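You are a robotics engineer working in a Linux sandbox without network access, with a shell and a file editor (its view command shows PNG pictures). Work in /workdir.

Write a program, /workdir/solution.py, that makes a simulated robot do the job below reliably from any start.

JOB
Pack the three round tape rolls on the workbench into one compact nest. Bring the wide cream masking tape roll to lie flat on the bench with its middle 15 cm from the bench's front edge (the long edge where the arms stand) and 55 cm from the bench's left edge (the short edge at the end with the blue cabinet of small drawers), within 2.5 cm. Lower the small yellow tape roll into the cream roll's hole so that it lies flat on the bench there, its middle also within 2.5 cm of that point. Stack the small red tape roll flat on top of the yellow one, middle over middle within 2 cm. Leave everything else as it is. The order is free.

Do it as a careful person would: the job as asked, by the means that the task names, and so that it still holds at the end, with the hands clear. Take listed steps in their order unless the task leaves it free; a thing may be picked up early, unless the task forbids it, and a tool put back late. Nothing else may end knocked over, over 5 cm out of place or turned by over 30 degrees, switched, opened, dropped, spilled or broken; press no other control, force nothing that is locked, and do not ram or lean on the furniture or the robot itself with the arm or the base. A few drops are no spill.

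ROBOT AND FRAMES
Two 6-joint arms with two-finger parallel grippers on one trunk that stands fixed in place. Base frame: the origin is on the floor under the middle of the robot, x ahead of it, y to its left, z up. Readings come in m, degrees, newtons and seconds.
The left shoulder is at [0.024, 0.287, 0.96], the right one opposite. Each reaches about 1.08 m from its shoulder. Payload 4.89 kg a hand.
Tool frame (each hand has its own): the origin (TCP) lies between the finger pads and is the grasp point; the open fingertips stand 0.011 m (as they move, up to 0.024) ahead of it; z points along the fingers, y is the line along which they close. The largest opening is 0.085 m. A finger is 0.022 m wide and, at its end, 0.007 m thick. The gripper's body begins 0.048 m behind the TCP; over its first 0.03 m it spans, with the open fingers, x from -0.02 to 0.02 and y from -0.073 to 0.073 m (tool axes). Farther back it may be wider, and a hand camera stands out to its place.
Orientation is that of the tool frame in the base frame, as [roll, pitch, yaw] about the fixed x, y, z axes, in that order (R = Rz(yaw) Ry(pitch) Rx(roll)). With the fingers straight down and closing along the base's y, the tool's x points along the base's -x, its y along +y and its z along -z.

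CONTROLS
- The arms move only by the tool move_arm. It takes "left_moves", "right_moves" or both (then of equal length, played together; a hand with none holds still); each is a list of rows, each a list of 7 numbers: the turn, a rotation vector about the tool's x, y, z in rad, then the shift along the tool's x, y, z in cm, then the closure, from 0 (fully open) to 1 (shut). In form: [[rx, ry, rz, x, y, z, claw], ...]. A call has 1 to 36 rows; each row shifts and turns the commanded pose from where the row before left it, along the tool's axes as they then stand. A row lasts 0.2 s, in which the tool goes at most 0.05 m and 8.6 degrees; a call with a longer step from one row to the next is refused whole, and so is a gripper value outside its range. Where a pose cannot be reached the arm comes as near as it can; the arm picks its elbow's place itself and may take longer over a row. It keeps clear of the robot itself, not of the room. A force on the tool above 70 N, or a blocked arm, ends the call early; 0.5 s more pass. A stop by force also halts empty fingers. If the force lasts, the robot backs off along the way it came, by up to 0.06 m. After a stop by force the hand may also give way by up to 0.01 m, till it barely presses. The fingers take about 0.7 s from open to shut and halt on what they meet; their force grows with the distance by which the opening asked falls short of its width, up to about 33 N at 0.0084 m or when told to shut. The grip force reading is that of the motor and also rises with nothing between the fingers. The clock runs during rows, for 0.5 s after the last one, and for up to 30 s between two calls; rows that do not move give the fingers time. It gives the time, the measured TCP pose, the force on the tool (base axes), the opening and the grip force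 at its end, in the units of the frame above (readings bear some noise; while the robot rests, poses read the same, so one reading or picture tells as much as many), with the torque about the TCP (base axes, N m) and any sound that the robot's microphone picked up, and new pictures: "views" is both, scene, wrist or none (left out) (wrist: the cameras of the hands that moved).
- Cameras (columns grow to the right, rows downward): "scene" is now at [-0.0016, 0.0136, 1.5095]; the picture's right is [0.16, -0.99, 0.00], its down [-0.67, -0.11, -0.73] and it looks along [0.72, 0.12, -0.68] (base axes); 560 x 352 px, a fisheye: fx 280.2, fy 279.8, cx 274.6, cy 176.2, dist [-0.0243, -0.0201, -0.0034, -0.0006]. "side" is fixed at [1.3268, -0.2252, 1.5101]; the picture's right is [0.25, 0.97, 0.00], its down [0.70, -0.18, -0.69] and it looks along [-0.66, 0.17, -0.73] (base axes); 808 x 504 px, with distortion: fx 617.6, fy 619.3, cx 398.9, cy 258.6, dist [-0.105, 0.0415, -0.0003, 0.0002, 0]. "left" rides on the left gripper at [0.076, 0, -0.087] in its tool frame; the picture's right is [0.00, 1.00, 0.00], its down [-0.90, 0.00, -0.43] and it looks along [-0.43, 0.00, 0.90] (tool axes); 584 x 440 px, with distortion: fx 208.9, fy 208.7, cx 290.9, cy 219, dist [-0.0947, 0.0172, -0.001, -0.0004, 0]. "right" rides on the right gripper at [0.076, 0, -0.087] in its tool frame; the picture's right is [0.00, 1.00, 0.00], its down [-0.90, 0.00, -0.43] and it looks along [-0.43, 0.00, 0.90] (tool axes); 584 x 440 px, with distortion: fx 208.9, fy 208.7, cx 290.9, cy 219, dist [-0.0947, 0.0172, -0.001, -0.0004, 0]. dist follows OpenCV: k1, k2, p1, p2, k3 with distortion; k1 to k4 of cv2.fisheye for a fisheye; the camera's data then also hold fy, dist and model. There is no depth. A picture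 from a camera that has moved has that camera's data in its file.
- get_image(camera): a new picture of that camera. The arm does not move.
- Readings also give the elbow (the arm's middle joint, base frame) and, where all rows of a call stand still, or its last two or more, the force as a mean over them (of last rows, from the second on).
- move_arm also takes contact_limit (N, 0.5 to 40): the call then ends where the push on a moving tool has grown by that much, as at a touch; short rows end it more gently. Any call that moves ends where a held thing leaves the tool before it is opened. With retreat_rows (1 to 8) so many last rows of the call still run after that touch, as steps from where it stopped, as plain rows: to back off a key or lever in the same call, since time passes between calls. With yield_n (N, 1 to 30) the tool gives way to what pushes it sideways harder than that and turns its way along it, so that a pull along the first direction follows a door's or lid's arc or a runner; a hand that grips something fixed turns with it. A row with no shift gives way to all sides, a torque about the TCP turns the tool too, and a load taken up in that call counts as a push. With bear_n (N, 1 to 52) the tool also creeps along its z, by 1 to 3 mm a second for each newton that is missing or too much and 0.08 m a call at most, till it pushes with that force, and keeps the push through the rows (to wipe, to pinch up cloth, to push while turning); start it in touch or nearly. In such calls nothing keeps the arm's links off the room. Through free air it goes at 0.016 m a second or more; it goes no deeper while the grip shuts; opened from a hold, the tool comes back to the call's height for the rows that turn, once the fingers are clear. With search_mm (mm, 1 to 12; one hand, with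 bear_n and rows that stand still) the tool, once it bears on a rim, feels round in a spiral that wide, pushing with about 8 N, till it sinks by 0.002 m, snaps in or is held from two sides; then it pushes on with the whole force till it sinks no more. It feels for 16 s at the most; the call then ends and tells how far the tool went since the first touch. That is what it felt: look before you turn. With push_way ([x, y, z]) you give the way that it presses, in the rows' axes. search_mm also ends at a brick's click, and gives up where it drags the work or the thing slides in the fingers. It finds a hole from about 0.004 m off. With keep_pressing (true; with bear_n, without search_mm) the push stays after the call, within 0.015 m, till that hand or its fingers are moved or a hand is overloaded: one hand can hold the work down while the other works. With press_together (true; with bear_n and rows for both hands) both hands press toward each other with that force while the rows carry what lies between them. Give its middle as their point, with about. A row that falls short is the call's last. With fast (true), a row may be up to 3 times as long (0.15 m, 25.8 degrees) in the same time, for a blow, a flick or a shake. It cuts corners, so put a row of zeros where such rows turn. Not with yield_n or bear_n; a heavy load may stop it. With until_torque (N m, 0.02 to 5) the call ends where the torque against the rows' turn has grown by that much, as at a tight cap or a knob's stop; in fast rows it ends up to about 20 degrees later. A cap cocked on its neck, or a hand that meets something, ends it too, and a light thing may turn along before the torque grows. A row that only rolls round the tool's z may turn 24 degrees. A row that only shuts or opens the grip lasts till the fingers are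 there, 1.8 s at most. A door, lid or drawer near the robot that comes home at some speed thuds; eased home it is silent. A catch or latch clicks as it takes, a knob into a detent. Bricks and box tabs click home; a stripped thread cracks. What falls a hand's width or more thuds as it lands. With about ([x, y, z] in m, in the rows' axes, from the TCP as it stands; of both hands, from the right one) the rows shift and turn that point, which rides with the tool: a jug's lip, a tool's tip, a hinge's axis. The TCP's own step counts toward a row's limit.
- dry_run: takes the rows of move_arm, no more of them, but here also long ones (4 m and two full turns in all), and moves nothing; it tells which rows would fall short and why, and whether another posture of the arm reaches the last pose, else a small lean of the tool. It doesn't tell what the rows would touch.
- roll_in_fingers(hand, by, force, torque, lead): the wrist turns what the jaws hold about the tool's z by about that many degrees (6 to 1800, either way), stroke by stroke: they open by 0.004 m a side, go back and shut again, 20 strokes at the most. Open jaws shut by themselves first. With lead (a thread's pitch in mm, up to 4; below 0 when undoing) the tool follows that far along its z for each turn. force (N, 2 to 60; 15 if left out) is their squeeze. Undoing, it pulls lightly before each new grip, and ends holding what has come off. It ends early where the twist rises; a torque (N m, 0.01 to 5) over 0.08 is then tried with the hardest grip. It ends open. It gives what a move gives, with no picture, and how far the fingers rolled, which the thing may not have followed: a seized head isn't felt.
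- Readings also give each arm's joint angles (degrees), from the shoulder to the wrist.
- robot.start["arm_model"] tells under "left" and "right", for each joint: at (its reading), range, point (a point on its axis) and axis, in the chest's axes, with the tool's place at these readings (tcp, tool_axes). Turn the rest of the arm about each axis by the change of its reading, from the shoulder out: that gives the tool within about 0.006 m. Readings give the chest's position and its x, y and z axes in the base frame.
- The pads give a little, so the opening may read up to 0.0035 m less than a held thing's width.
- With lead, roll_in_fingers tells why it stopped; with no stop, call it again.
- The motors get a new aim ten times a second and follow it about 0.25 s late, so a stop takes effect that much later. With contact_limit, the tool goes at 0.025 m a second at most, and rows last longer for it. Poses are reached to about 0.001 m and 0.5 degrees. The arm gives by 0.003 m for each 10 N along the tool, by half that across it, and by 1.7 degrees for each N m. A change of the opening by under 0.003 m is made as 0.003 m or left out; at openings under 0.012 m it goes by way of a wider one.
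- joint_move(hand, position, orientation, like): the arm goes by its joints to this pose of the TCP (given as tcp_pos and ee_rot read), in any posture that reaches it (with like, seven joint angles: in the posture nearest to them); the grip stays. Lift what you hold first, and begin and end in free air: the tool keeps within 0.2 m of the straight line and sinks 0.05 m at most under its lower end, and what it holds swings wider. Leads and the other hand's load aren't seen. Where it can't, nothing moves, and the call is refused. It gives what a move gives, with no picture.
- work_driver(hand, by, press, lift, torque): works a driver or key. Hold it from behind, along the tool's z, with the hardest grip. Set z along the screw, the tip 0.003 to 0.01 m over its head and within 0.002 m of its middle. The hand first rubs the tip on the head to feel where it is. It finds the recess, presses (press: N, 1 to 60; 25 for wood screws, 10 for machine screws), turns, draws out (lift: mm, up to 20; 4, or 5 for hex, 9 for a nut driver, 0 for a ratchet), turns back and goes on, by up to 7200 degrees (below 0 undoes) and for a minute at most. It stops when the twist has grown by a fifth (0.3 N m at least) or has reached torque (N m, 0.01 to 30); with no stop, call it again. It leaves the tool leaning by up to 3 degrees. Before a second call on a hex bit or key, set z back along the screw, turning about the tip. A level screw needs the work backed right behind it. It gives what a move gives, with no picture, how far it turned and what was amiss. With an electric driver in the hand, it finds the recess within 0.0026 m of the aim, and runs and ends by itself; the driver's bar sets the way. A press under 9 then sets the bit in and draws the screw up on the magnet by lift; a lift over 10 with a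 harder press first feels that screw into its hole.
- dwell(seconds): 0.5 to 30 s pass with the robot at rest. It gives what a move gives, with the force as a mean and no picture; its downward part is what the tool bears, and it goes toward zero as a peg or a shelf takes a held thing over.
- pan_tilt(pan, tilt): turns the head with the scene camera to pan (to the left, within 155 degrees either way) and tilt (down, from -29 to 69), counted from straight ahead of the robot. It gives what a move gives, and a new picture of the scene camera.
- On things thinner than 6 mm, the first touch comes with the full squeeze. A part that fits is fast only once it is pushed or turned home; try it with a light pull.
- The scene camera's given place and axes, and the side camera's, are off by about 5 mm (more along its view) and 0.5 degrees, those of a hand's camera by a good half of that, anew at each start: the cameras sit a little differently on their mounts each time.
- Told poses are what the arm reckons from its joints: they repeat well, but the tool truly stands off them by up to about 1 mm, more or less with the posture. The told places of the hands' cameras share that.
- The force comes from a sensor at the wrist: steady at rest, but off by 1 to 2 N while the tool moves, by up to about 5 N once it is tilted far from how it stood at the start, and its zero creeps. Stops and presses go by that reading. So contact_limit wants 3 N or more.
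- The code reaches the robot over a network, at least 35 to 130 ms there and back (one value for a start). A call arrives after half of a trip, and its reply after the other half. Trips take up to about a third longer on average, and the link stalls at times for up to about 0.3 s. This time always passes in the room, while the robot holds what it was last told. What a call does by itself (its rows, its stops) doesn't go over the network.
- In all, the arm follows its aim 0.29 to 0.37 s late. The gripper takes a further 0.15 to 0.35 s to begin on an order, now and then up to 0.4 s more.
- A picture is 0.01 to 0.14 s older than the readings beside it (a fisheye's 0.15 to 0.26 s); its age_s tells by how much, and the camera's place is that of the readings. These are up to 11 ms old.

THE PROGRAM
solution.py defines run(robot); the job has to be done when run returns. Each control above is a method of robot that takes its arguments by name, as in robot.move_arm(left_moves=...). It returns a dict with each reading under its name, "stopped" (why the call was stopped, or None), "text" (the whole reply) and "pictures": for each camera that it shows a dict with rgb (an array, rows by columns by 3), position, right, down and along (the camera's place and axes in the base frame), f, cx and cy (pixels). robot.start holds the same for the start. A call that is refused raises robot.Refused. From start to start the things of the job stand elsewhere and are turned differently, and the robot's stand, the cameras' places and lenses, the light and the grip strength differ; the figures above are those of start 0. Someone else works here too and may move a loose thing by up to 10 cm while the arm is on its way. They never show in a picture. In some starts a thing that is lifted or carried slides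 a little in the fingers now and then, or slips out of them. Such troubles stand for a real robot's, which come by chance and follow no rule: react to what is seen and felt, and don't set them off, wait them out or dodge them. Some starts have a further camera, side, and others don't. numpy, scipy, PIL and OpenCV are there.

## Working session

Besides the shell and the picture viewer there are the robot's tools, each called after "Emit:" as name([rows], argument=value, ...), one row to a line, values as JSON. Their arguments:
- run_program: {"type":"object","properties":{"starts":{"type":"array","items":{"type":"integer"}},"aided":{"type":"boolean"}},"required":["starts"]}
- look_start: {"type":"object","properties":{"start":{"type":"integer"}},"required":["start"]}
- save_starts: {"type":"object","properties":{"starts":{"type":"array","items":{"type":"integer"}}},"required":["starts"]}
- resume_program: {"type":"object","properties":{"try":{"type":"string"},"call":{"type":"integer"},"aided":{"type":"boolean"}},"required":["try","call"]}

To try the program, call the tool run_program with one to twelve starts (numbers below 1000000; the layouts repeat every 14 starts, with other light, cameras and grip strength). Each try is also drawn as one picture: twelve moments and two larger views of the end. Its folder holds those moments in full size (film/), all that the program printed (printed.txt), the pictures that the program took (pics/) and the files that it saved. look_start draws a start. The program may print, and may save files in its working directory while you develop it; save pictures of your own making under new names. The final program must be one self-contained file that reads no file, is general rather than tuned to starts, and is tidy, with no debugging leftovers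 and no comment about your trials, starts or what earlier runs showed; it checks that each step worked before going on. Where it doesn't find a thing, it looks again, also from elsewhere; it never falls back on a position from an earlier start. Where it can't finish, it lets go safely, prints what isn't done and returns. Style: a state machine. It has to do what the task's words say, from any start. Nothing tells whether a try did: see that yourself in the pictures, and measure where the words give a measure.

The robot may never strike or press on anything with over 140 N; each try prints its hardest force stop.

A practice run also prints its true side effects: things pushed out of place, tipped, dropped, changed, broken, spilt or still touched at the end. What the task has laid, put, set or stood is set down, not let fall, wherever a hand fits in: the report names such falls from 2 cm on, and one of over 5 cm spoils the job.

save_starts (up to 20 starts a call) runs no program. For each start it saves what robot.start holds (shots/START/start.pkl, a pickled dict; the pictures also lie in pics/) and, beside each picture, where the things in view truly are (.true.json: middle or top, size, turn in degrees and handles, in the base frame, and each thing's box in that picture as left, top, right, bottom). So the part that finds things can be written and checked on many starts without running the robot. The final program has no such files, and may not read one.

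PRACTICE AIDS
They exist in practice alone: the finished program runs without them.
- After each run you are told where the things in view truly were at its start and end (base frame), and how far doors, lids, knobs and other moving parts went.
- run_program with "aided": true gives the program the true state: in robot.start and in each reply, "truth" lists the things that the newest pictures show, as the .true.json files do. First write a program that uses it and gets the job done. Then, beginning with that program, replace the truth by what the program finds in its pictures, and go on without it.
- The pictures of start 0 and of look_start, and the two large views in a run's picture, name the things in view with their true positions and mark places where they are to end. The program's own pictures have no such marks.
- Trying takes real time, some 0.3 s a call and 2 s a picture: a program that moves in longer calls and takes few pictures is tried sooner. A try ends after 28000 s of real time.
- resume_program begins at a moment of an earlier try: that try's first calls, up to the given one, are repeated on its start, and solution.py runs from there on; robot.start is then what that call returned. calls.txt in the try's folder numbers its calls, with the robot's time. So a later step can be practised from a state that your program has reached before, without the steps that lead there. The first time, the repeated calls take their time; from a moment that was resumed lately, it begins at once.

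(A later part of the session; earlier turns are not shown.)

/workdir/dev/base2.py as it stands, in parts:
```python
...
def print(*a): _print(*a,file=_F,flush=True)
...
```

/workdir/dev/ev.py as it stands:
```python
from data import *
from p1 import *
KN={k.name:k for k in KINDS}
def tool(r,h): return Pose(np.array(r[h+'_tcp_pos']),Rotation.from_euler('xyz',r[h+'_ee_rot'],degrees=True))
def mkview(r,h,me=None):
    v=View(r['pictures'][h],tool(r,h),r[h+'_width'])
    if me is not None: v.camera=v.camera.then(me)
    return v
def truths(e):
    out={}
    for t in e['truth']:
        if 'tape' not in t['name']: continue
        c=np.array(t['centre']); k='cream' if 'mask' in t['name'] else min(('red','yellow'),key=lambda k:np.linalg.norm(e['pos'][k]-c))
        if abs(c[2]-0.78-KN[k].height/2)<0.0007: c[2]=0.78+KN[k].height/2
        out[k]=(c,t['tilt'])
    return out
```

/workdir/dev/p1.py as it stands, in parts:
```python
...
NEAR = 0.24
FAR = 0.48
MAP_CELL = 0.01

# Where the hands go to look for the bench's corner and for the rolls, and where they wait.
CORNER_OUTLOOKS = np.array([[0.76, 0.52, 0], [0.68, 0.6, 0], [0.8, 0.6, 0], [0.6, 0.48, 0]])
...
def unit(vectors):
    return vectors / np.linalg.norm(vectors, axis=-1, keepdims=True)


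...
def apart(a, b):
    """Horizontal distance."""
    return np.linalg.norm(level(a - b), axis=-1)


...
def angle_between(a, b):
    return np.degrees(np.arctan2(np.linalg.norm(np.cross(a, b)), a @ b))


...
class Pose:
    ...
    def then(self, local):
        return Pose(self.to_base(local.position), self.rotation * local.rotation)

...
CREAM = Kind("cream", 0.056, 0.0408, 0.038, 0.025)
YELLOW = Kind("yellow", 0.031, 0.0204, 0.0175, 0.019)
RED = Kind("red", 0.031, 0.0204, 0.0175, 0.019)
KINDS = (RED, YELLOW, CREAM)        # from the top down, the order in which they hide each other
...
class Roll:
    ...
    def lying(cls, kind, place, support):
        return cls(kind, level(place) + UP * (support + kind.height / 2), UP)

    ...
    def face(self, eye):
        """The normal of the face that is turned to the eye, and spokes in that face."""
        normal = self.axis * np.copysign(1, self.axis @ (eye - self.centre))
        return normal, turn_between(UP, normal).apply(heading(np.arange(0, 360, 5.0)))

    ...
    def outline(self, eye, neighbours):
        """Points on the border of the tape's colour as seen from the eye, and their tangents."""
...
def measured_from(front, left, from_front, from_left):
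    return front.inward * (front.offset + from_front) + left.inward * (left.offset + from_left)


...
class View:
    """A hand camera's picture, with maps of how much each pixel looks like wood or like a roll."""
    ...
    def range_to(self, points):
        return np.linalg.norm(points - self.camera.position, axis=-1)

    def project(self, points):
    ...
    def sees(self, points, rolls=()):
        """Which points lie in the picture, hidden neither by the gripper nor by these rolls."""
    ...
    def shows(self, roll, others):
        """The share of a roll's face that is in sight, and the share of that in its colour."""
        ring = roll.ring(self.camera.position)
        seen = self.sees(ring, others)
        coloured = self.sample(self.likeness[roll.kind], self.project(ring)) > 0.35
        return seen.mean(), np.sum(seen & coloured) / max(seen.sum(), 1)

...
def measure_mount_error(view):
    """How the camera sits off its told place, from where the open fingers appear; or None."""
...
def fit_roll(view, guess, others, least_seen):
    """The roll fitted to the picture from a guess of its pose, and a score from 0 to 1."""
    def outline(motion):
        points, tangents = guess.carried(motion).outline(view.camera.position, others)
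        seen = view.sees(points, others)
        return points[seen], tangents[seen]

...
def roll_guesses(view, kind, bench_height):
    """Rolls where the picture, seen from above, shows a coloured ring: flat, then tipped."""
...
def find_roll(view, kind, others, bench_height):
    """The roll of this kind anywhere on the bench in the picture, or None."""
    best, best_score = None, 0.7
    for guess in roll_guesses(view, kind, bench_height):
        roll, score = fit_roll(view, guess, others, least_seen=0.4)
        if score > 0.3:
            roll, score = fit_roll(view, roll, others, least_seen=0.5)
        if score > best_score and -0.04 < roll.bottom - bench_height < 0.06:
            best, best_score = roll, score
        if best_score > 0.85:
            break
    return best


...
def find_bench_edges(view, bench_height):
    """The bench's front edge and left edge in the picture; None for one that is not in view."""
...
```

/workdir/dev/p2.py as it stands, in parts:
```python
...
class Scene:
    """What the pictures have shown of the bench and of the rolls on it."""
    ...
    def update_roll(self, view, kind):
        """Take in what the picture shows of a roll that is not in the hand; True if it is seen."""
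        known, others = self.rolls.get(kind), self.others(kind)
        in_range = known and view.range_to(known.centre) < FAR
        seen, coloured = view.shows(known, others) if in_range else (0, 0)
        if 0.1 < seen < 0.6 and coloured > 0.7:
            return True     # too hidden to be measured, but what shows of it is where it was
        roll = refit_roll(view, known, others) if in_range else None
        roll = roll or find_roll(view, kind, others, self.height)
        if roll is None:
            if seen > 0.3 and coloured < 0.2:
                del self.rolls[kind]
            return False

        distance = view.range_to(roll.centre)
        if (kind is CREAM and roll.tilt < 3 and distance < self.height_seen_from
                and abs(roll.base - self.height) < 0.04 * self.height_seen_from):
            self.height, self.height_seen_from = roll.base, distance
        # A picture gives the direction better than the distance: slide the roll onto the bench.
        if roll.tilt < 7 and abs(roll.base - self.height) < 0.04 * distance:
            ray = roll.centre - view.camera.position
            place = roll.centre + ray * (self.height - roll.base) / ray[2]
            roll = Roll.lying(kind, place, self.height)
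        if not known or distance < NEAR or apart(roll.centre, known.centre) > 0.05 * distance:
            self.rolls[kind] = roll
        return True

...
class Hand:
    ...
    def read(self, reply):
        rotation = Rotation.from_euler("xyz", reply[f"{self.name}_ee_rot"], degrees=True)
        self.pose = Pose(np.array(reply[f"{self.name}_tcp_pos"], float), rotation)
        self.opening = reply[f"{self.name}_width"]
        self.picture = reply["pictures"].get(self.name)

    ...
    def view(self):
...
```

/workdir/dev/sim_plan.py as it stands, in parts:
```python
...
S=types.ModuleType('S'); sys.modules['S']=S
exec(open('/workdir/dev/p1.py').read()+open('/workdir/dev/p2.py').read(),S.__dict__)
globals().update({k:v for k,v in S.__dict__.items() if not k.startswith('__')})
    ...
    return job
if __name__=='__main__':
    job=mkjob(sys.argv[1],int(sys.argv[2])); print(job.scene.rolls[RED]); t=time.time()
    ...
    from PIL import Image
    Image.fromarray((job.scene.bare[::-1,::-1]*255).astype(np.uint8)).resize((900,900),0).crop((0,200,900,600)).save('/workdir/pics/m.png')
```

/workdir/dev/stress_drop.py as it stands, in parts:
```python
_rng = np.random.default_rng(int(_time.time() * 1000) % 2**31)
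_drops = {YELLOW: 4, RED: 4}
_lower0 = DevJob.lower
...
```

```bash
cd /workdir && cat > dev/replay.py <<'EOF'
"""python3 replay.py RUN file:opening ... : offline replay of the scene update on saved pictures."""
import sys,json,types,numpy as np,cv2
from PIL import Image
S=types.ModuleType('S'); sys.modules['S']=S
exec(open('/workdir/dev/p1.py').read()+open('/workdir/dev/p2.py').read(),S.__dict__)
globals().update({k:v for k,v in S.__dict__.items() if not k.startswith('__')})
CAM=Rotation.from_matrix(np.column_stack([[0,1,0],unit(np.array([-0.9041,0,-0.4274])),unit(np.array([-0.4274,0,0.9041]))]))
def load(run,name,opening):
    b='/workdir/runs/%s/pics/%s'%(run,name); pic=json.load(open(b+'.json')); pic['rgb']=np.array(Image.open(b+'.png').convert('RGB'))
    rot=Rotation.from_matrix(np.column_stack([pic['right'],pic['down'],pic['along']]))*CAM.inv()
    tool=Pose(np.array(pic['position'])-rot.apply([0.076,0,-0.087]),rot)
    return View(pic,tool,opening)
def draw(v,rolls,label):
    im=v.picture['rgb'].copy()
    for r in rolls:
        for p in v.project(r.outline(v.camera.position,[])[0])[::3]:
            if np.all(np.abs(p)<2000): cv2.circle(im,tuple(int(q) for q in np.round(p)),1,(255,0,255),-1)
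    cv2.putText(im,label,(4,14),0,0.5,(0,255,0)); return im
if __name__=='__main__':
    run=sys.argv[1]; sc=Scene(); me={}; ims=[]
    for a in sys.argv[2:]:
        name,op=a.split(':'); v=load(run,name,float(op)/1e3); h=name[4:]
        if me.get(h) is None and v.opening>0.084: me[h]=measure_mount_error(v)
        if me.get(h) is not None: v.camera=v.camera.then(me[h])
        seen=[k for k in KINDS if sc.update_roll(v,k)]
        print(name,(v.tool.position*1e3).round(),'h %.1f'%(sc.height*1e3),[(k.name+('*' if k in seen else ''),(r.centre*1e3).round(1).tolist(),round(r.tilt)) for k,r in sc.rolls.items()])
        if name[:3] in('007','009','010'):
            f,l=find_bench_edges(v,sc.height)
            if l: print('   goal',measured_from(f,l,.15,.55),'front dir',f.inward)
        ims.append(draw(v,sc.rolls.values(),name))
    ims=ims[-6:]
    while len(ims)%3: ims.append(ims[0]*0)
    Image.fromarray(np.vstack([np.hstack(ims[i:i+3]) for i in range(0,len(ims),3)])).save('/workdir/pics/m.png')
EOF
python3 dev/replay.py 012_start102 003_right:85.1 007_left:85.1 009_left:85.1 014_left:42.5 016_left:42.5 019_left:42.5 022_left:18.4 025_left:18.4 033_left:85.1 038_right:85.1; cp pics/m.png pics/m102.png
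python3 dev/replay.py 012_start105 003_right:85.1 007_left:85.1 010_left:85.1 014_left:42.5 016_left:42.5 021_left:85.1 026_right:85.1 030_left:85.1 034_left:42.5
```

```text
003_right [ 780. -149. 1000.] h 779.0 [('red*', [891.0, -319.4, 789.5], 0), ('yellow*', [865.8, -122.7, 789.5], 0), ('cream*', [870.1, 28.6, 791.5], 0)]
007_left [759. 520. 998.] h 779.0 [('red', [891.0, -319.4, 789.5], 0), ('yellow', [865.8, -122.7, 789.5], 0), ('cream', [870.1, 28.6, 791.5], 0)]
   goal [0.82934446 0.25088064 0.        ] front dir [ 9.99999993e-01 -1.19047618e-04  0.00000000e+00]
009_left [799. 601. 999.] h 779.0 [('red', [891.0, -319.4, 789.5], 0), ('yellow', [865.8, -122.7, 789.5], 0), ('cream', [870.1, 28.6, 791.5], 0)]
   goal [0.8315516  0.25063948 0.        ] front dir [0.99998083 0.00619148 0.        ]
014_left [826.  16. 881.] h 779.4 [('red', [891.0, -319.4, 789.5], 0), ('yellow', [865.8, -122.7, 789.5], 0), ('cream*', [869.9, 30.2, 791.9], 0)]
016_left [825.  15. 843.] h 779.6 [('red', [891.0, -319.4, 789.5], 0), ('yellow', [865.8, -122.7, 789.5], 0), ('cream*', [870.0, 30.1, 792.1], 0)]
019_left [826.  15. 808.] h 779.6 [('red', [891.0, -319.4, 789.5], 0), ('yellow', [865.8, -122.7, 789.5], 0), ('cream*', [870.0, 30.1, 792.1], 0)]
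022_left [825.  15. 845.] h 779.6 [('red', [891.0, -319.4, 789.5], 0), ('yellow', [865.8, -122.7, 789.5], 0), ('cream', [870.0, 30.1, 792.1], 0)]
025_left [789. 235. 847.] h 779.6 [('red', [891.0, -319.4, 789.5], 0), ('yellow', [865.8, -122.7, 789.5], 0), ('cream', [870.0, 30.1, 792.1], 0)]
033_left [831. 250. 900.] h 779.6 [('red', [891.0, -319.4, 789.5], 0), ('yellow*', [865.8, -122.7, 789.5], 0), ('cream*', [832.9, 249.5, 792.1], 0)]
038_right [ 866. -122.  878.] h 779.6 [('red*', [891.0, -319.4, 789.5], 0), ('yellow*', [866.6, -122.2, 789.1], 0), ('cream*', [832.9, 249.5, 792.1], 0)]
003_right [ 779. -150. 1000.] h 779.2 [('red*', [849.6, -239.3, 789.5], 0), ('yellow*', [848.6, -109.1, 789.5], 0), ('cream*', [827.0, 31.0, 791.7], 0)]
007_left [ 760.  518. 1000.] h 779.2 [('red', [849.6, -239.3, 789.5], 0), ('yellow', [848.6, -109.1, 789.5], 0), ('cream', [827.0, 31.0, 791.7], 0)]
   goal [0.82861086 0.24858555 0.        ] front dir [ 0.99998992 -0.0044892   0.        ]
010_left [ 801.  596. 1001.] h 779.2 [('red', [849.6, -239.3, 789.5], 0), ('yellow', [848.6, -109.1, 789.5], 0), ('cream', [827.0, 31.0, 791.7], 0)]
   goal [0.8293719  0.24806702 0.        ] front dir [9.99999642e-01 8.45808264e-04 0.00000000e+00]
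014_left [790.  60. 882.] h 779.8 [('red', [849.6, -239.3, 789.5], 0), ('yellow*', [849.8, -111.3, 788.7], 0), ('cream*', [827.1, 28.5, 792.3], 0)]
016_left [792.  60. 844.] h 779.8 [('red', [849.6, -239.3, 789.5], 0), ('yellow*', [849.6, -111.0, 789.3], 0)]
021_left [756.  94. 900.] h 779.8 [('red', [849.6, -239.3, 789.5], 0), ('yellow', [849.6, -111.0, 789.3], 0)]
026_right [ 743. -116.  999.] h 779.8 [('red*', [849.6, -239.3, 789.5], 0), ('yellow*', [849.6, -111.0, 789.3], 0)]
030_left [743. 183. 998.] h 779.8 [('red', [849.6, -239.3, 789.5], 0), ('yellow*', [849.6, -111.0, 789.3], 0), ('cream*', [871.3, 50.8, 792.3], 0)]
034_left [867.  96. 883.] h 779.7 [('red', [849.6, -239.3, 789.5], 0), ('yellow*', [849.6, -111.0, 789.3], 0), ('cream*', [872.3, 50.6, 792.2], 0)]
```

View /workdir/pics/m102.png

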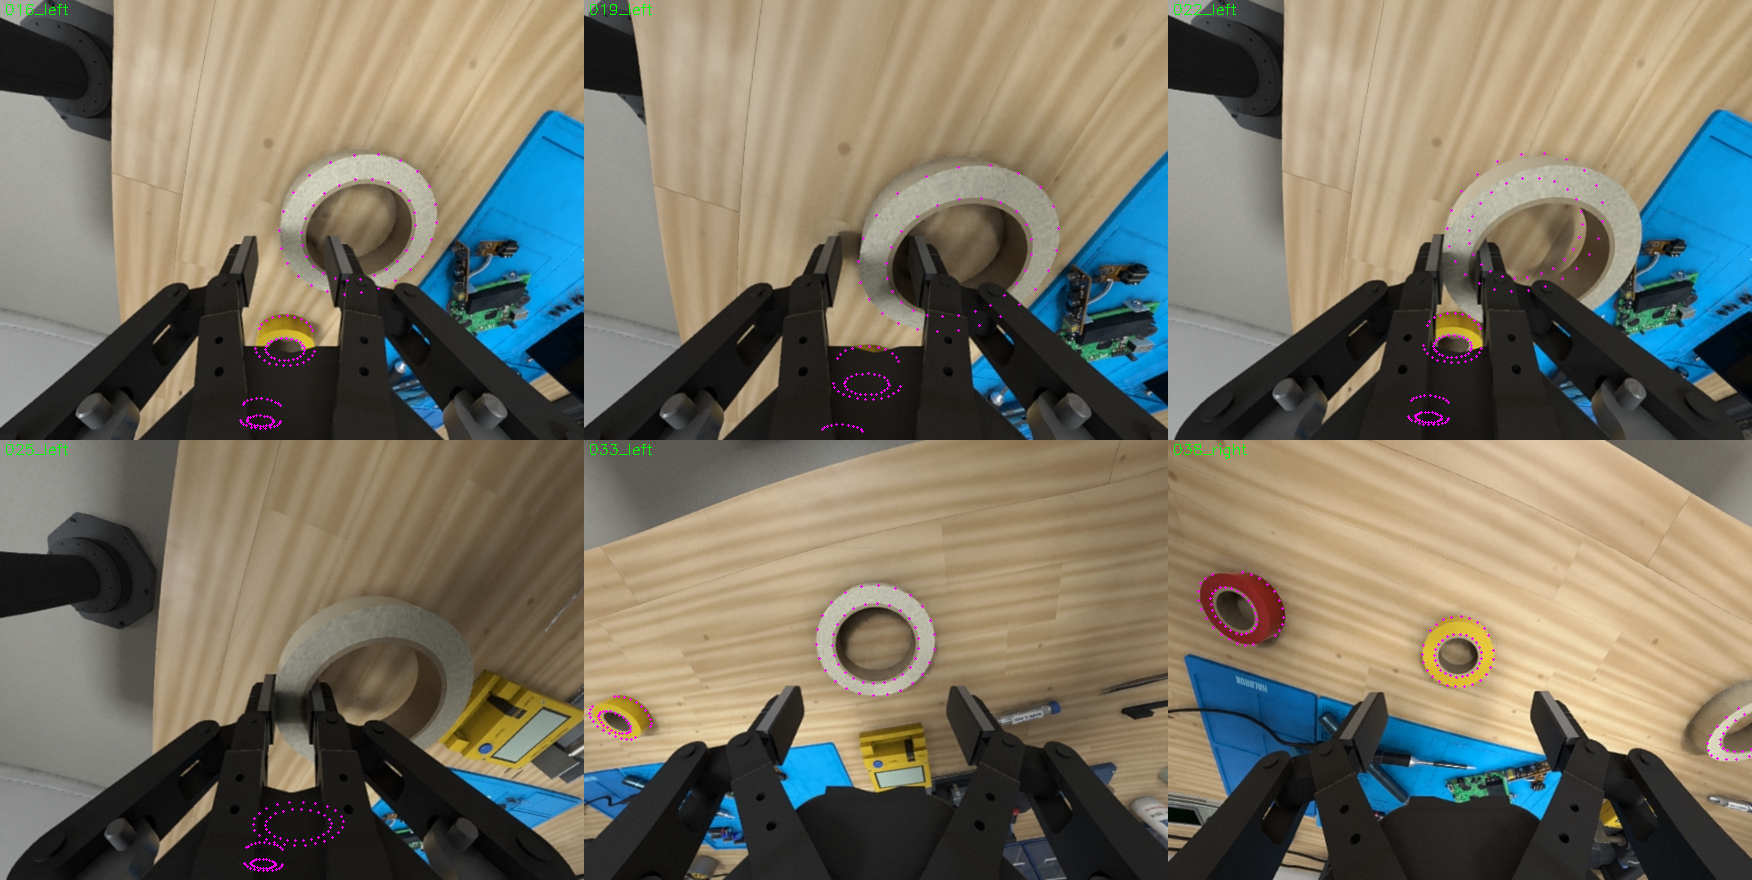

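View /workdir/pics/m.png

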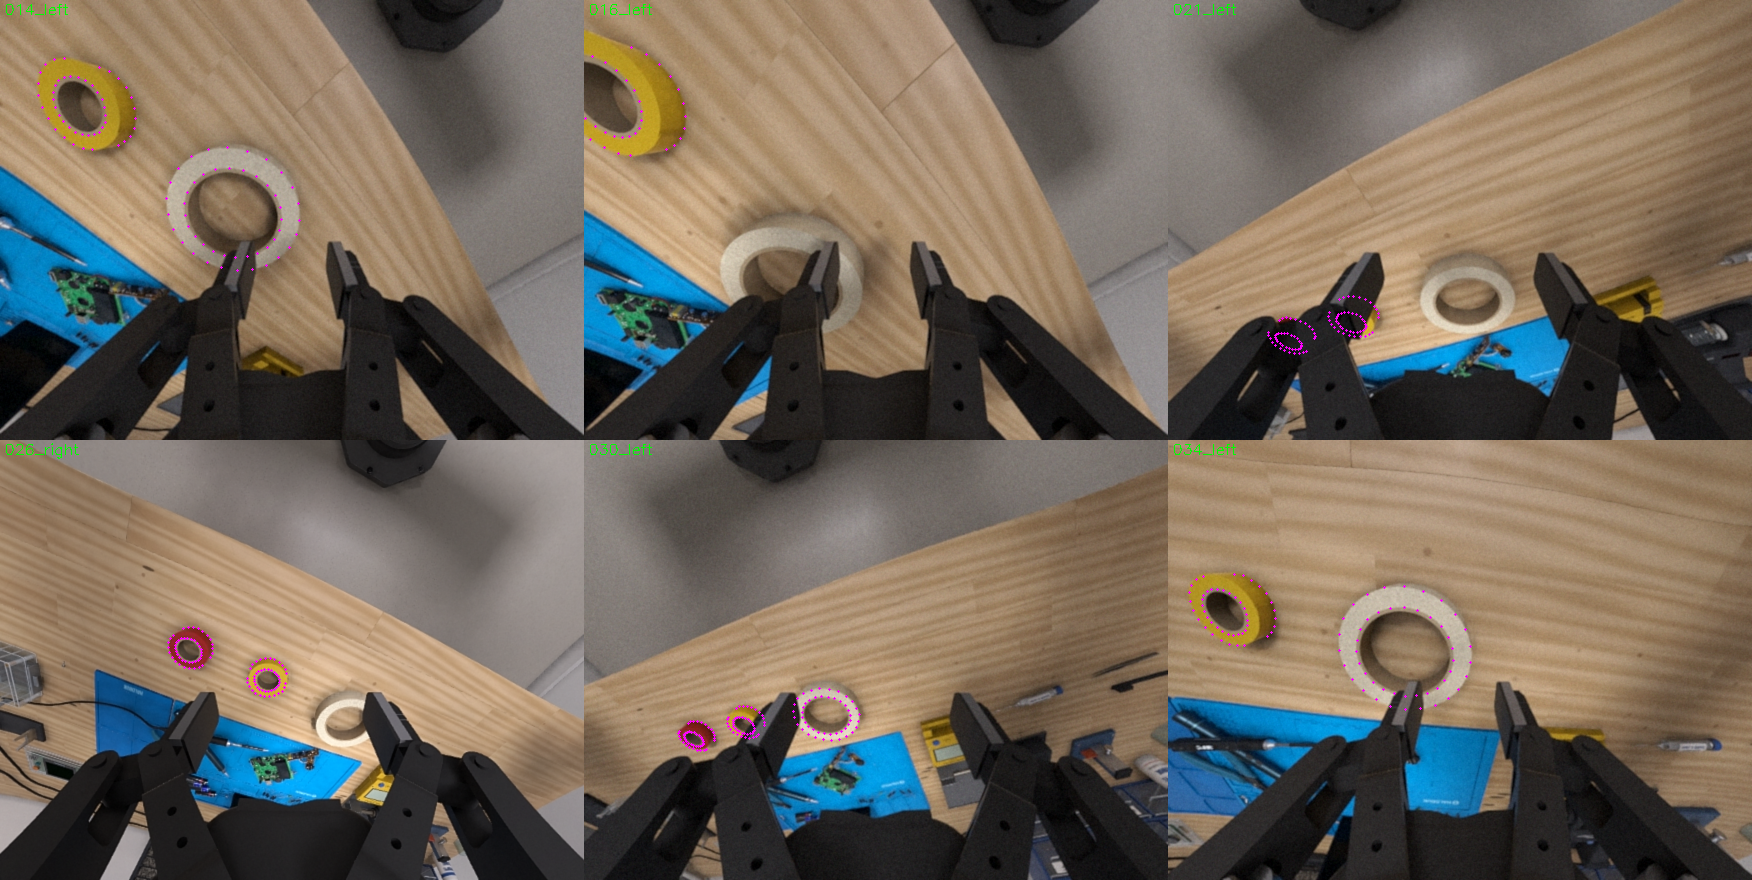

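```bash
cd /workdir && cat > dev/t1.py <<'EOF'
from replay import *
v0=load('012_start105','007_left',0.0851); me=measure_mount_error(v0)
v=load('012_start105','021_left',0.0851); v.camera=v.camera.then(me)
others=[Roll.lying(RED,np.array([.8496,-.2393,0]),.78),Roll.lying(YELLOW,np.array([.8496,-.111,0]),.78)]
for g in list(roll_guesses(v,CREAM,0.78))[:4]:
    r,s=fit_roll(v,g,others,0.4); print(g.centre,g.tilt,'->',r.centre,r.tilt,s,v.shows(r,others))
g=Roll.lying(CREAM,np.array([.872,.0506,0]),.78); r,s=fit_roll(v,g,others,0.4); print('true guess',r.centre,r.tilt,s,v.shows(r,others))
f=lambda m:np.repeat((np.clip(m,0,1)*255).astype(np.uint8)[...,None],3,2)
Image.fromarray(np.hstack([f(v.wood),f(v.likeness[CREAM]),f(v.contrast[CREAM])])).save('/workdir/pics/m105.png')
EOF
cd dev && python3 t1.py; cd ..; python3 dev/replay.py 012_start102 003_right:85.1 007_left:85.1 033_left:85.1 038_right:85.1 057_right:85.1 063_left:35 065_left:35 068_left:35 084_left:85.1 089_right:85.1 091_right:85.1 093_right:85.1 097_right:62 100_right:62 107_right:85.1 112_left:85.1 116_left:85.1| tail -13; sed -n 45,100p runs/012_start102/calls.txt | awk '{printf "%s:%s ",$1,$2}'
```

```text
[0.86796911 0.04989785 0.7925    ] 0.0 -> [0.87228523 0.05060632 0.79065939] 1.2248175579124712 0.0 (np.float64(0.375), np.float64(1.0))
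[ 0.62796911 -0.06610215  0.7925    ] 0.0 -> [ 0.62901217 -0.06066046  0.80416553] 22.045381061582557 0.03937007874015748 (np.float64(0.8333333333333334), np.float64(1.0))
[0.99596911 0.35789785 0.7925    ] 0.0 -> [0.98848212 0.35961933 0.79624696] 8.797155848349956 0.08238482384823849 (np.float64(0.625), np.float64(0.4222222222222222))
true guess [0.87230243 0.05060218 0.79060226] 1.2587196410257393 0.0 (np.float64(0.375), np.float64(1.0))
057_right [780.   1. 900.] h 778.9 [('red', [891.0, -319.4, 789.5], 0), ('yellow*', [779.9, 0.5, 788.4], 0), ('cream', [833.2, 249.5, 791.4], 0)]
063_left [791.  20. 886.] h 778.9 [('red', [891.0, -319.4, 789.5], 0), ('yellow*', [778.1, 1.3, 788.4], 0), ('cream*', [833.2, 249.5, 791.4], 0)]
065_left [788.  21. 847.] h 778.9 [('red', [891.0, -319.4, 789.5], 0), ('yellow*', [778.0, 1.1, 788.4], 0), ('cream*', [833.2, 249.5, 791.4], 0)]
068_left [789.  21. 811.] h 778.9 [('red', [891.0, -319.4, 789.5], 0), ('yellow*', [778.0, 1.1, 788.4], 0), ('cream', [833.2, 249.5, 791.4], 0)]
084_left [829. 244. 899.] h 778.9 [('red', [891.0, -319.4, 789.5], 0), ('yellow*', [831.7, 245.7, 788.4], 0), ('cream*', [835.7, 252.2, 791.4], 0)]
089_right [ 891. -318.  878.] h 778.9 [('red*', [890.7, -318.7, 788.4], 0), ('yellow', [831.7, 245.7, 788.4], 0), ('cream', [835.7, 252.2, 791.4], 0)]
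091_right [ 890. -319.  838.] h 778.9 [('red*', [890.9, -318.7, 788.4], 0), ('yellow', [831.7, 245.7, 788.4], 0), ('cream*', [963.9, -182.7, 802.9], 44)]
093_right [ 890. -318.  803.] h 778.9 [('red*', [890.9, -318.8, 788.4], 0), ('yellow', [831.7, 245.7, 788.4], 0)]
097_right [ 890. -318.  841.] h 778.9 [('red*', [890.0, -318.5, 827.9], 1), ('yellow', [831.7, 245.7, 788.4], 0)]
100_right [781.   1. 840.] h 778.9 [('red*', [781.4, 0.4, 827.0], 1), ('yellow', [831.7, 245.7, 788.4], 0)]
107_right [781.   1. 900.] h 778.9 [('red*', [782.0, 0.6, 788.4], 0), ('yellow', [831.7, 245.7, 788.4], 0)]
112_left [831. 246. 877.] h 779.2 [('red*', [782.0, 0.6, 788.4], 0), ('yellow*', [835.5, 245.1, 781.9], 8), ('cream*', [835.4, 252.2, 791.7], 0)]
116_left [799. 279. 900.] h 779.2 [('red*', [782.0, 0.6, 788.4], 0), ('yellow*', [831.2, 245.7, 788.7], 0), ('cream*', [835.4, 252.2, 791.7], 0)]
45:75.6 46:79.5 47:81.4 48:84.8 49:85.7 50:86.8 51:87.8 52:90.3 53:91.2 54:93.3 55:94.4 56:95.3 57:98.7 58:99.6 59:101.2 60:102.3 61:104.6 62:105.9 63:107.4 64:109.3 65:110.6 66:111.5 67:114.3 68:115.5 69:118.0 70:118.9 71:120.1 72:121.0 73:123.6 74:124.5 75:126.7 76:127.8 77:128.7 78:132.9 79:133.8 80:137.2 81:138.8 82:140.3 83:141.4 84:143.7 85:144.6 86:148.2 87:149.3 88:152.7 89:154.5 90:155.8 91:156.9 92:157.8 93:159.4 94:161.5 95:162.4 96:163.8 97:164.7 98:167.3 99:168.2 100:170.9 
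```

View /workdir/pics/m105.png

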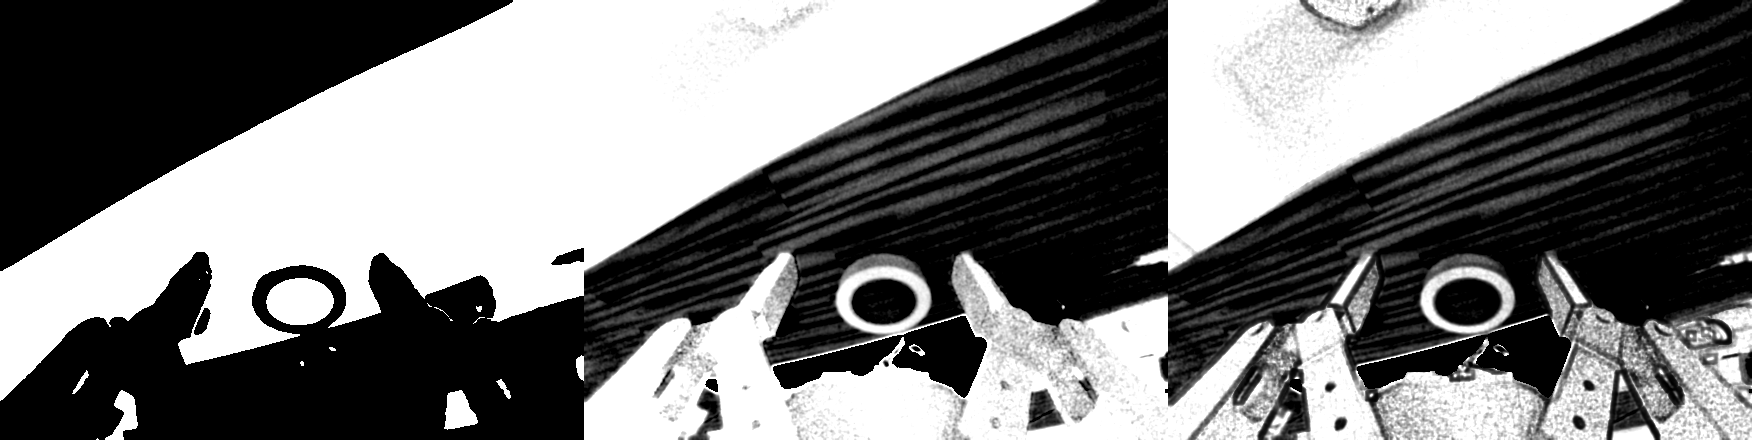

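View /workdir/pics/m.png

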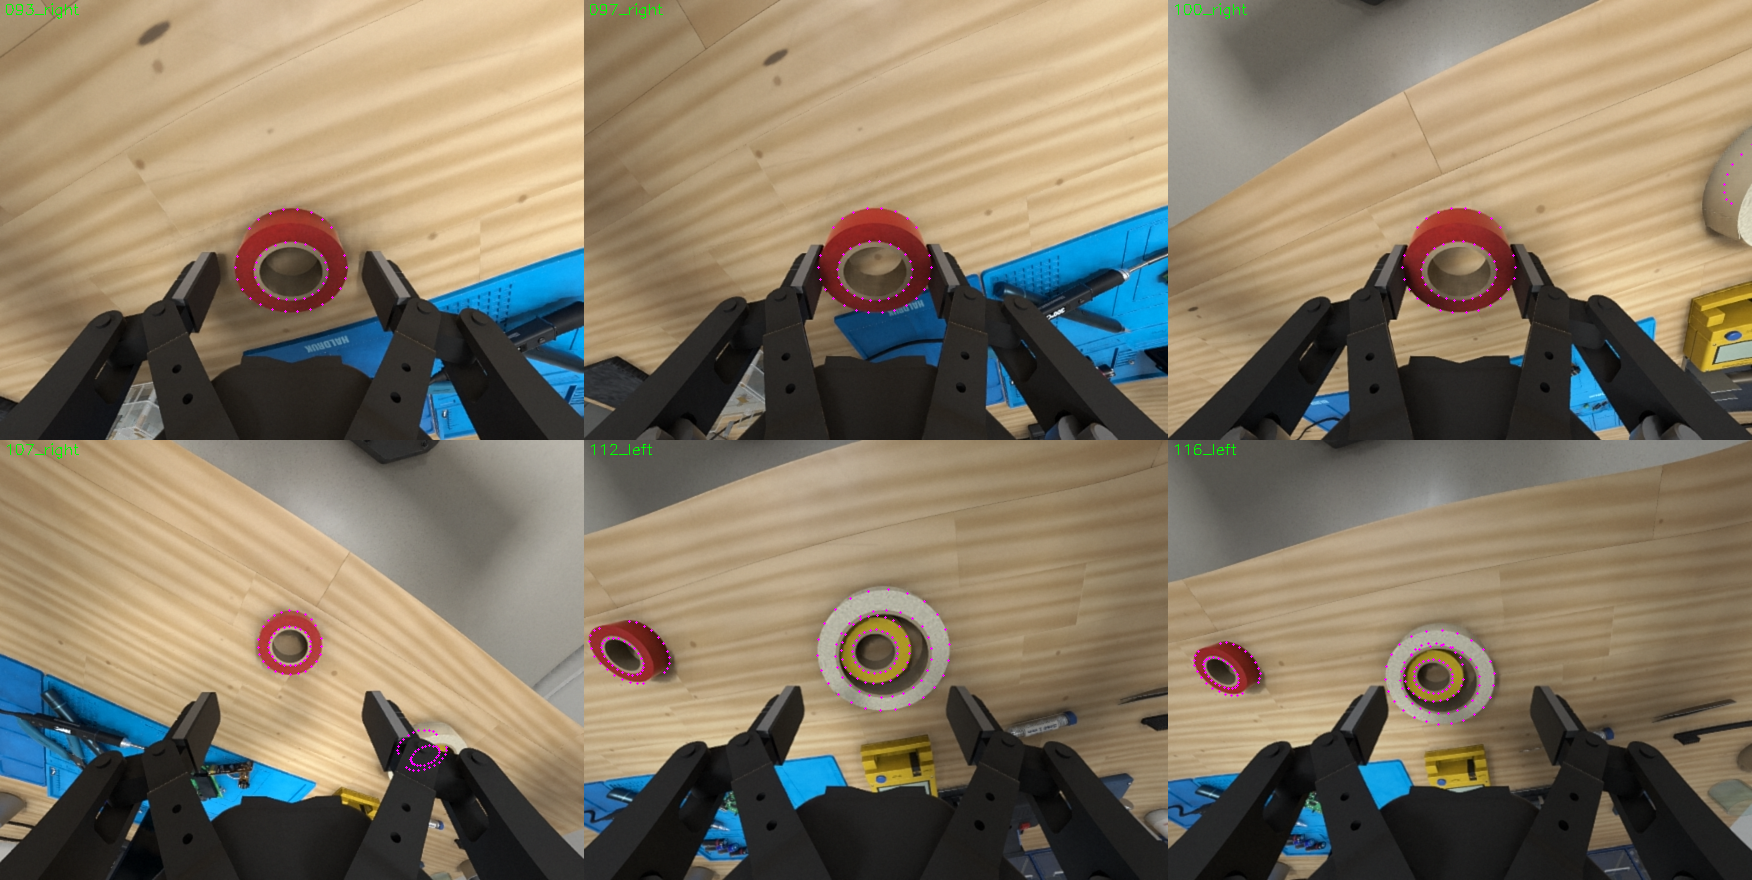

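```bash
cd /workdir && cat > dev/t2.py <<'EOF'
from replay import *
v0=load('012_start102','003_right',0.0851); me=measure_mount_error(v0)
v=load('012_start102','091_right',0.0851); v.camera=v.camera.then(me)
others=[Roll.lying(RED,np.array([.8909,-.3187,0]),.779)]
r=find_roll(v,CREAM,others,0.779); print(r, v.shows(r,others), fit_roll(v,r,others,0.5)[1])
pts,_=r.outline(v.camera.position,others); print(v.sees(pts,others).mean())
im=draw(v,[r],'')
f=lambda m:np.repeat((np.clip(m,0,1)*255).astype(np.uint8)[...,None],3,2)
c=f(v.contrast[CREAM]).copy()
for p,s in zip(v.project(pts),v.sees(pts,others)): cv2.circle(c,tuple(int(q) for q in p),1,(0,255,0) if s else (255,0,0),-1)
Image.fromarray(np.hstack([im,f(v.likeness[CREAM]),c])).save('/workdir/pics/m.png')
EOF
cd dev && python3 t2.py; cat ev_find.py; cat data.py
```

```text
from ev import *
import time,sys,collections
stat=collections.defaultdict(list); t0=time.time(); n=0
a=np.array([30.,12,-7]); assert np.allclose(tool_angles(tool_down(*a)),a)
for r in runs():
    L=load(r); me={}
    for h in('left','right'):
        me[h]=measure_mount_error(mkview(L[0]['r'],h))
    for i,e in enumerate(L):
        for h in('left','right'):
            if h not in e['r']['pictures']: continue
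            v=mkview(e['r'],h,me[h]); T=truths(e); n+=1
            TR={k:Roll(k,T[k.name][0] if k.name in T else e['pos'][k.name],UP) for k in KINDS}
            for k in KINDS:
                oth=[x for o,x in TR.items() if o is not k]; tr=TR[k]
                roll=find_roll(v,k,None,oth,0.78)
                vis=v.share_seen(tr,oth); rng=v.range_to(tr.centre)
                held=e['tag'] in('lifted','carried','gripped','shift','released') and np.linalg.norm(tr.centre-v.tool.position)<0.056
                if roll is None:
                    if vis>0.6 and rng<0.45 and k.name in T and not (held and k is CREAM): print('miss',r[-7:],i,e['tag'],h,k.name,round(vis,2),round(rng,2),round(fit_roll(v,tr,oth)[1],2))
                    continue
                err=(roll.centre-tr.centre)*1e3; sc=fit_roll(v,roll,oth)[1]
                if np.linalg.norm(err)>max(5,rng*35) and not (held and k is CREAM): print('off',r[-7:],i,e['tag'],h,k.name,err.round(1),round(roll.tilt),round(sc,2),round(vis,2),round(rng,2))
                stat[k.name,'held' if held else 'check' if e['tag']=='check' and rng<0.24 else 'near' if rng<0.24 else 'mid' if rng<0.36 else 'far'].append([*err,roll.tilt,sc])
for k,v in sorted(stat.items()):
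    v=np.array(v); print(k,len(v),'med',np.median(v,0).round(2),'p95',np.percentile(abs(v[:,:4]),95,axis=0).round(1),'score p5',np.percentile(v[:,4],5).round(2))
print((time.time()-t0)/n)
import pickle,glob,numpy as np,cv2
from scipy.spatial.transform import Rotation as Rot
def runs():
    return sorted(glob.glob('/workdir/runs/00[34]_start*'),key=lambda s:int(s.split('start')[1]))
def load(r): return pickle.load(open(r+'/log.pkl','rb'))
def proj(p,X):
    R=np.array([p['right'],p['down'],p['along']]); Y=(X-p['position'])@R.T
    K=np.array([[p['f'],0,p['cx']],[0,p['fy'],p['cy']],[0,0,1.]])
    if p['model']=='fisheye': return cv2.fisheye.projectPoints(Y.reshape(-1,1,3),np.zeros(3),np.zeros(3),K,p['dist'])[0].reshape(-1,2)
    return cv2.projectPoints(Y,np.zeros(3),np.zeros(3),K,np.array(p['dist'],float))[0].reshape(-1,2)Traceback (most recent call last):
  File "/workdir/dev/t2.py", line 3, in <module>
    v=load('012_start102','091_right',0.0851); v.camera=v.camera.then(me)
                                                        ~~~~~~~~~~~~~^^^^
  File "<string>", line 154, in then
AttributeError: 'NoneType' object has no attribute 'position'
```

View /workdir/pics/m.png

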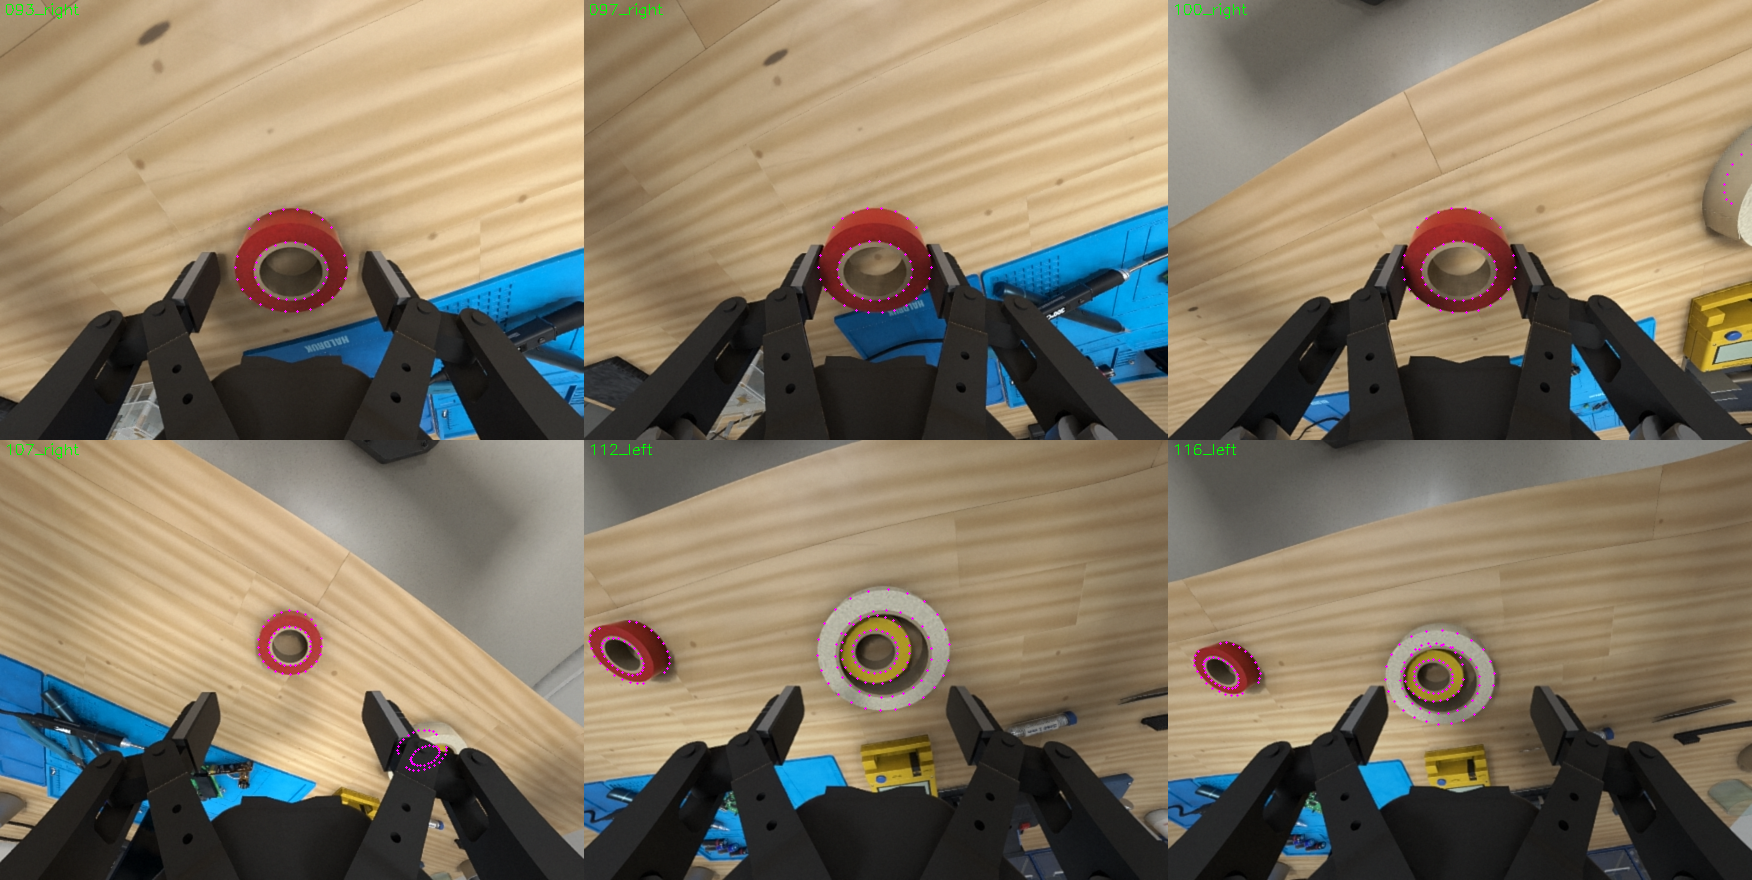

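```bash
cd /workdir/dev && sed -i "s/v0=load('012_start102','003_right',0.0851); me=measure_mount_error(v0)/me=next(m for m in (measure_mount_error(load('012_start102',n,0.0851)) for n in ('003_right','038_right','057_right')) if m is not None)/" t2.py && python3 t2.py
```

```text
Roll(kind=Kind(name='cream', outer=0.056, core=0.0408, hole=0.038, height=0.025), centre=array([ 0.96371519, -0.17921111,  0.8031118 ]), axis=array([ 0.69677418, -0.00290252,  0.71728468])) (np.float64(1.0), np.float64(1.0)) 1.0
0.9513888888888888
```

View /workdir/pics/m.png

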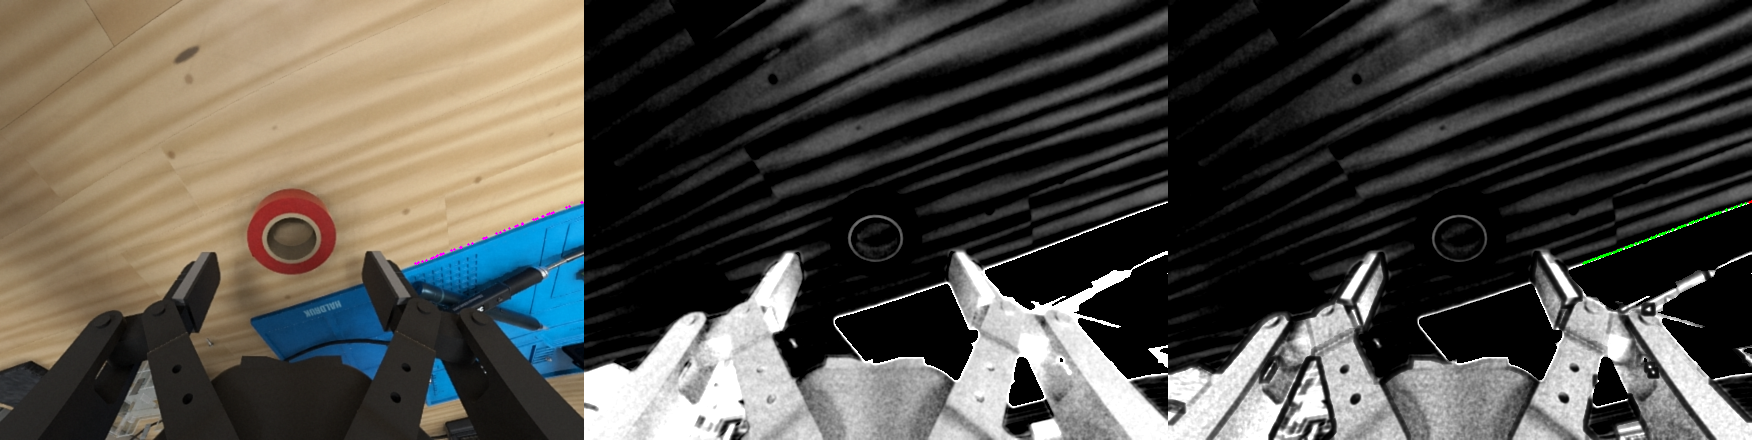

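```bash
cd /workdir && cp dev/p1.py dev/p1_v1.py && cp dev/p2.py dev/p2_v1.py && python3 - <<'EOF'
def edit(f,pairs):
    p=open(f).read()
    for a,b in pairs:
        assert p.count(a)==1,(a,p.count(a))
        p=p.replace(a,b)
    open(f,'w').write(p)
edit('dev/p1.py',[
('''FAR = 0.48
''','''FAR = 0.48
MAX_OBLIQUITY = 75              # seen more nearly edge-on, a ring looks like any thin line
MAX_JUMP = 0.25                 # a sighting farther from where a roll is known to be is not of it
'''),
('''        ring = roll.ring(self.camera.position)
        seen = self.sees(ring, others)
''','''        eye = self.camera.position
        if angle_between(roll.face(eye)[0], eye - roll.centre) > MAX_OBLIQUITY:
            return 0.0, 0.0
        ring = roll.ring(eye)
        seen = self.sees(ring, others)
'''),
])
edit('dev/p2.py',[
('''        if roll is None:
            if seen > 0.3 and coloured < 0.2:
''','''        if roll is None or (known and apart(roll.centre, known.centre) > MAX_JUMP):
            if seen > 0.3 and coloured < 0.2:
'''),
])
EOF
cat > dev/ev_fp.py <<'EOF'
import sys,types,pickle,glob,numpy as np,collections
from multiprocessing import Pool
S=types.ModuleType('S'); sys.modules['S']=S
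exec(open('/workdir/dev/'+sys.argv[1]).read(),S.__dict__)
globals().update({k:v for k,v in S.__dict__.items() if not k.startswith('__')})
KN={k.name:k for k in KINDS}
def one(d):
    out=[];n=collections.Counter()
    for i,e in enumerate(pickle.load(open(d+'/log.pkl','rb'))['looks']):
        r,h=e['r'],e['hand']
        v=View(r['pictures'][h],Pose(np.array(r[h+'_tcp_pos']),Rotation.from_euler('xyz',r[h+'_ee_rot'],degrees=True)),r[h+'_width'])
        if e['me'] is not None: v.camera=v.camera.then(Pose(e['me'][0],Rotation.from_rotvec(e['me'][1])))
        R={KN[k]:Roll(KN[k],*x) for k,x in e['rolls'].items()}
        for k in KINDS:
            roll=find_roll(v,k,[x for o,x in R.items() if o is not k],0.78)
            if roll is None: continue
            ts=[t['centre'] for t in r['truth'] if t['name']==('masking tape' if k is CREAM else 'insulating tape')]+([R[k].centre] if k in R else [])
            err=min([np.linalg.norm(roll.centre-t) for t in ts],default=9)
            n[k.name]+=1
            if err>0.02: out.append((d[-14:],i,k.name,roll.centre.round(3).tolist(),round(roll.tilt),round(float(err),3),round(float(v.range_to(roll.centre)),2)))
    return out,n,i+1
if __name__=='__main__':
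    ds=[d for d in sorted(glob.glob('/workdir/runs/0*')) if int(d.split('/')[-1][:3])>=7 and glob.glob(d+'/log.pkl')]
    N=collections.Counter();L=0
    for out,n,l in Pool(4).map(one,ds):
        N+=n;L+=l
        for o in out: print(o)
    print(L,N)
EOF
nproc; cd dev; export OMP_NUM_THREADS=1; time python3 ev_fp.py p1_v1.py; time python3 ev_fp.py p1.py; python3 t2.py 2>&1 | tail -1
```

```text
2
('uns/007_start2', 11, 'yellow', [0.831, -0.146, 0.779], 2, 0.022, 0.44)
('uns/010_start6', 8, 'yellow', [0.897, -0.153, 0.776], 2, 0.029, 0.46)
717 Counter({'red': 410, 'yellow': 388, 'cream': 298})
('uns/007_start2', 11, 'yellow', [0.831, -0.146, 0.779], 2, 0.022, 0.44)
('uns/010_start6', 8, 'yellow', [0.897, -0.153, 0.776], 2, 0.029, 0.46)
717 Counter({'red': 410, 'yellow': 388, 'cream': 298})
AttributeError: 'NoneType' object has no attribute 'face'
real	1m22.944s
user	2m38.475s
sys	0m0.535s

real	1m22.840s
user	2m38.036s
sys	0m0.406s
```

```bash
cd /workdir && python3 - <<'EOF'
def edit(f,pairs):
    p=open(f).read()
    for a,b in pairs:
        assert p.count(a)==1,(a,p.count(a))
        p=p.replace(a,b)
    open(f,'w').write(p)
edit('dev/p1.py',[
('''        eye = self.camera.position
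        if angle_between(roll.face(eye)[0], eye - roll.centre) > MAX_OBLIQUITY:
            return 0.0, 0.0
        ring = roll.ring(eye)
        seen = self.sees(ring, others)
''','''        ring = roll.ring(self.camera.position)
        seen = self.sees(ring, others)
'''),
('''        if score > best_score and -0.04 < roll.bottom - bench_height < 0.06:
''','''        obliquity = angle_between(roll.axis, view.camera.position - roll.centre)
        on_bench = -0.04 < roll.bottom - bench_height < 0.06
        if score > best_score and on_bench and obliquity < MAX_OBLIQUITY:
'''),
])
EOF
cd dev && python3 t2.py 2>&1 | tail -1; cd ..
sed -e 's/_drops = {YELLOW: 4, RED: 4}/_drops = {YELLOW: 2, RED: 3}/' -e 's/^        d, a = .*/        d, a = _rng.uniform(0.060, 0.072), _rng.uniform(-55, 25)/' dev/stress_drop.py > dev/stress_far.py; grep -n "d, a" dev/stress_far.py; cat dev/p1.py dev/p2.py dev/log_wrap.py dev/stress_far.py > solution.py
```

```text
AttributeError: 'NoneType' object has no attribute 'ring'
9:        d, a = _rng.uniform(0.060, 0.072), _rng.uniform(-55, 25)
```

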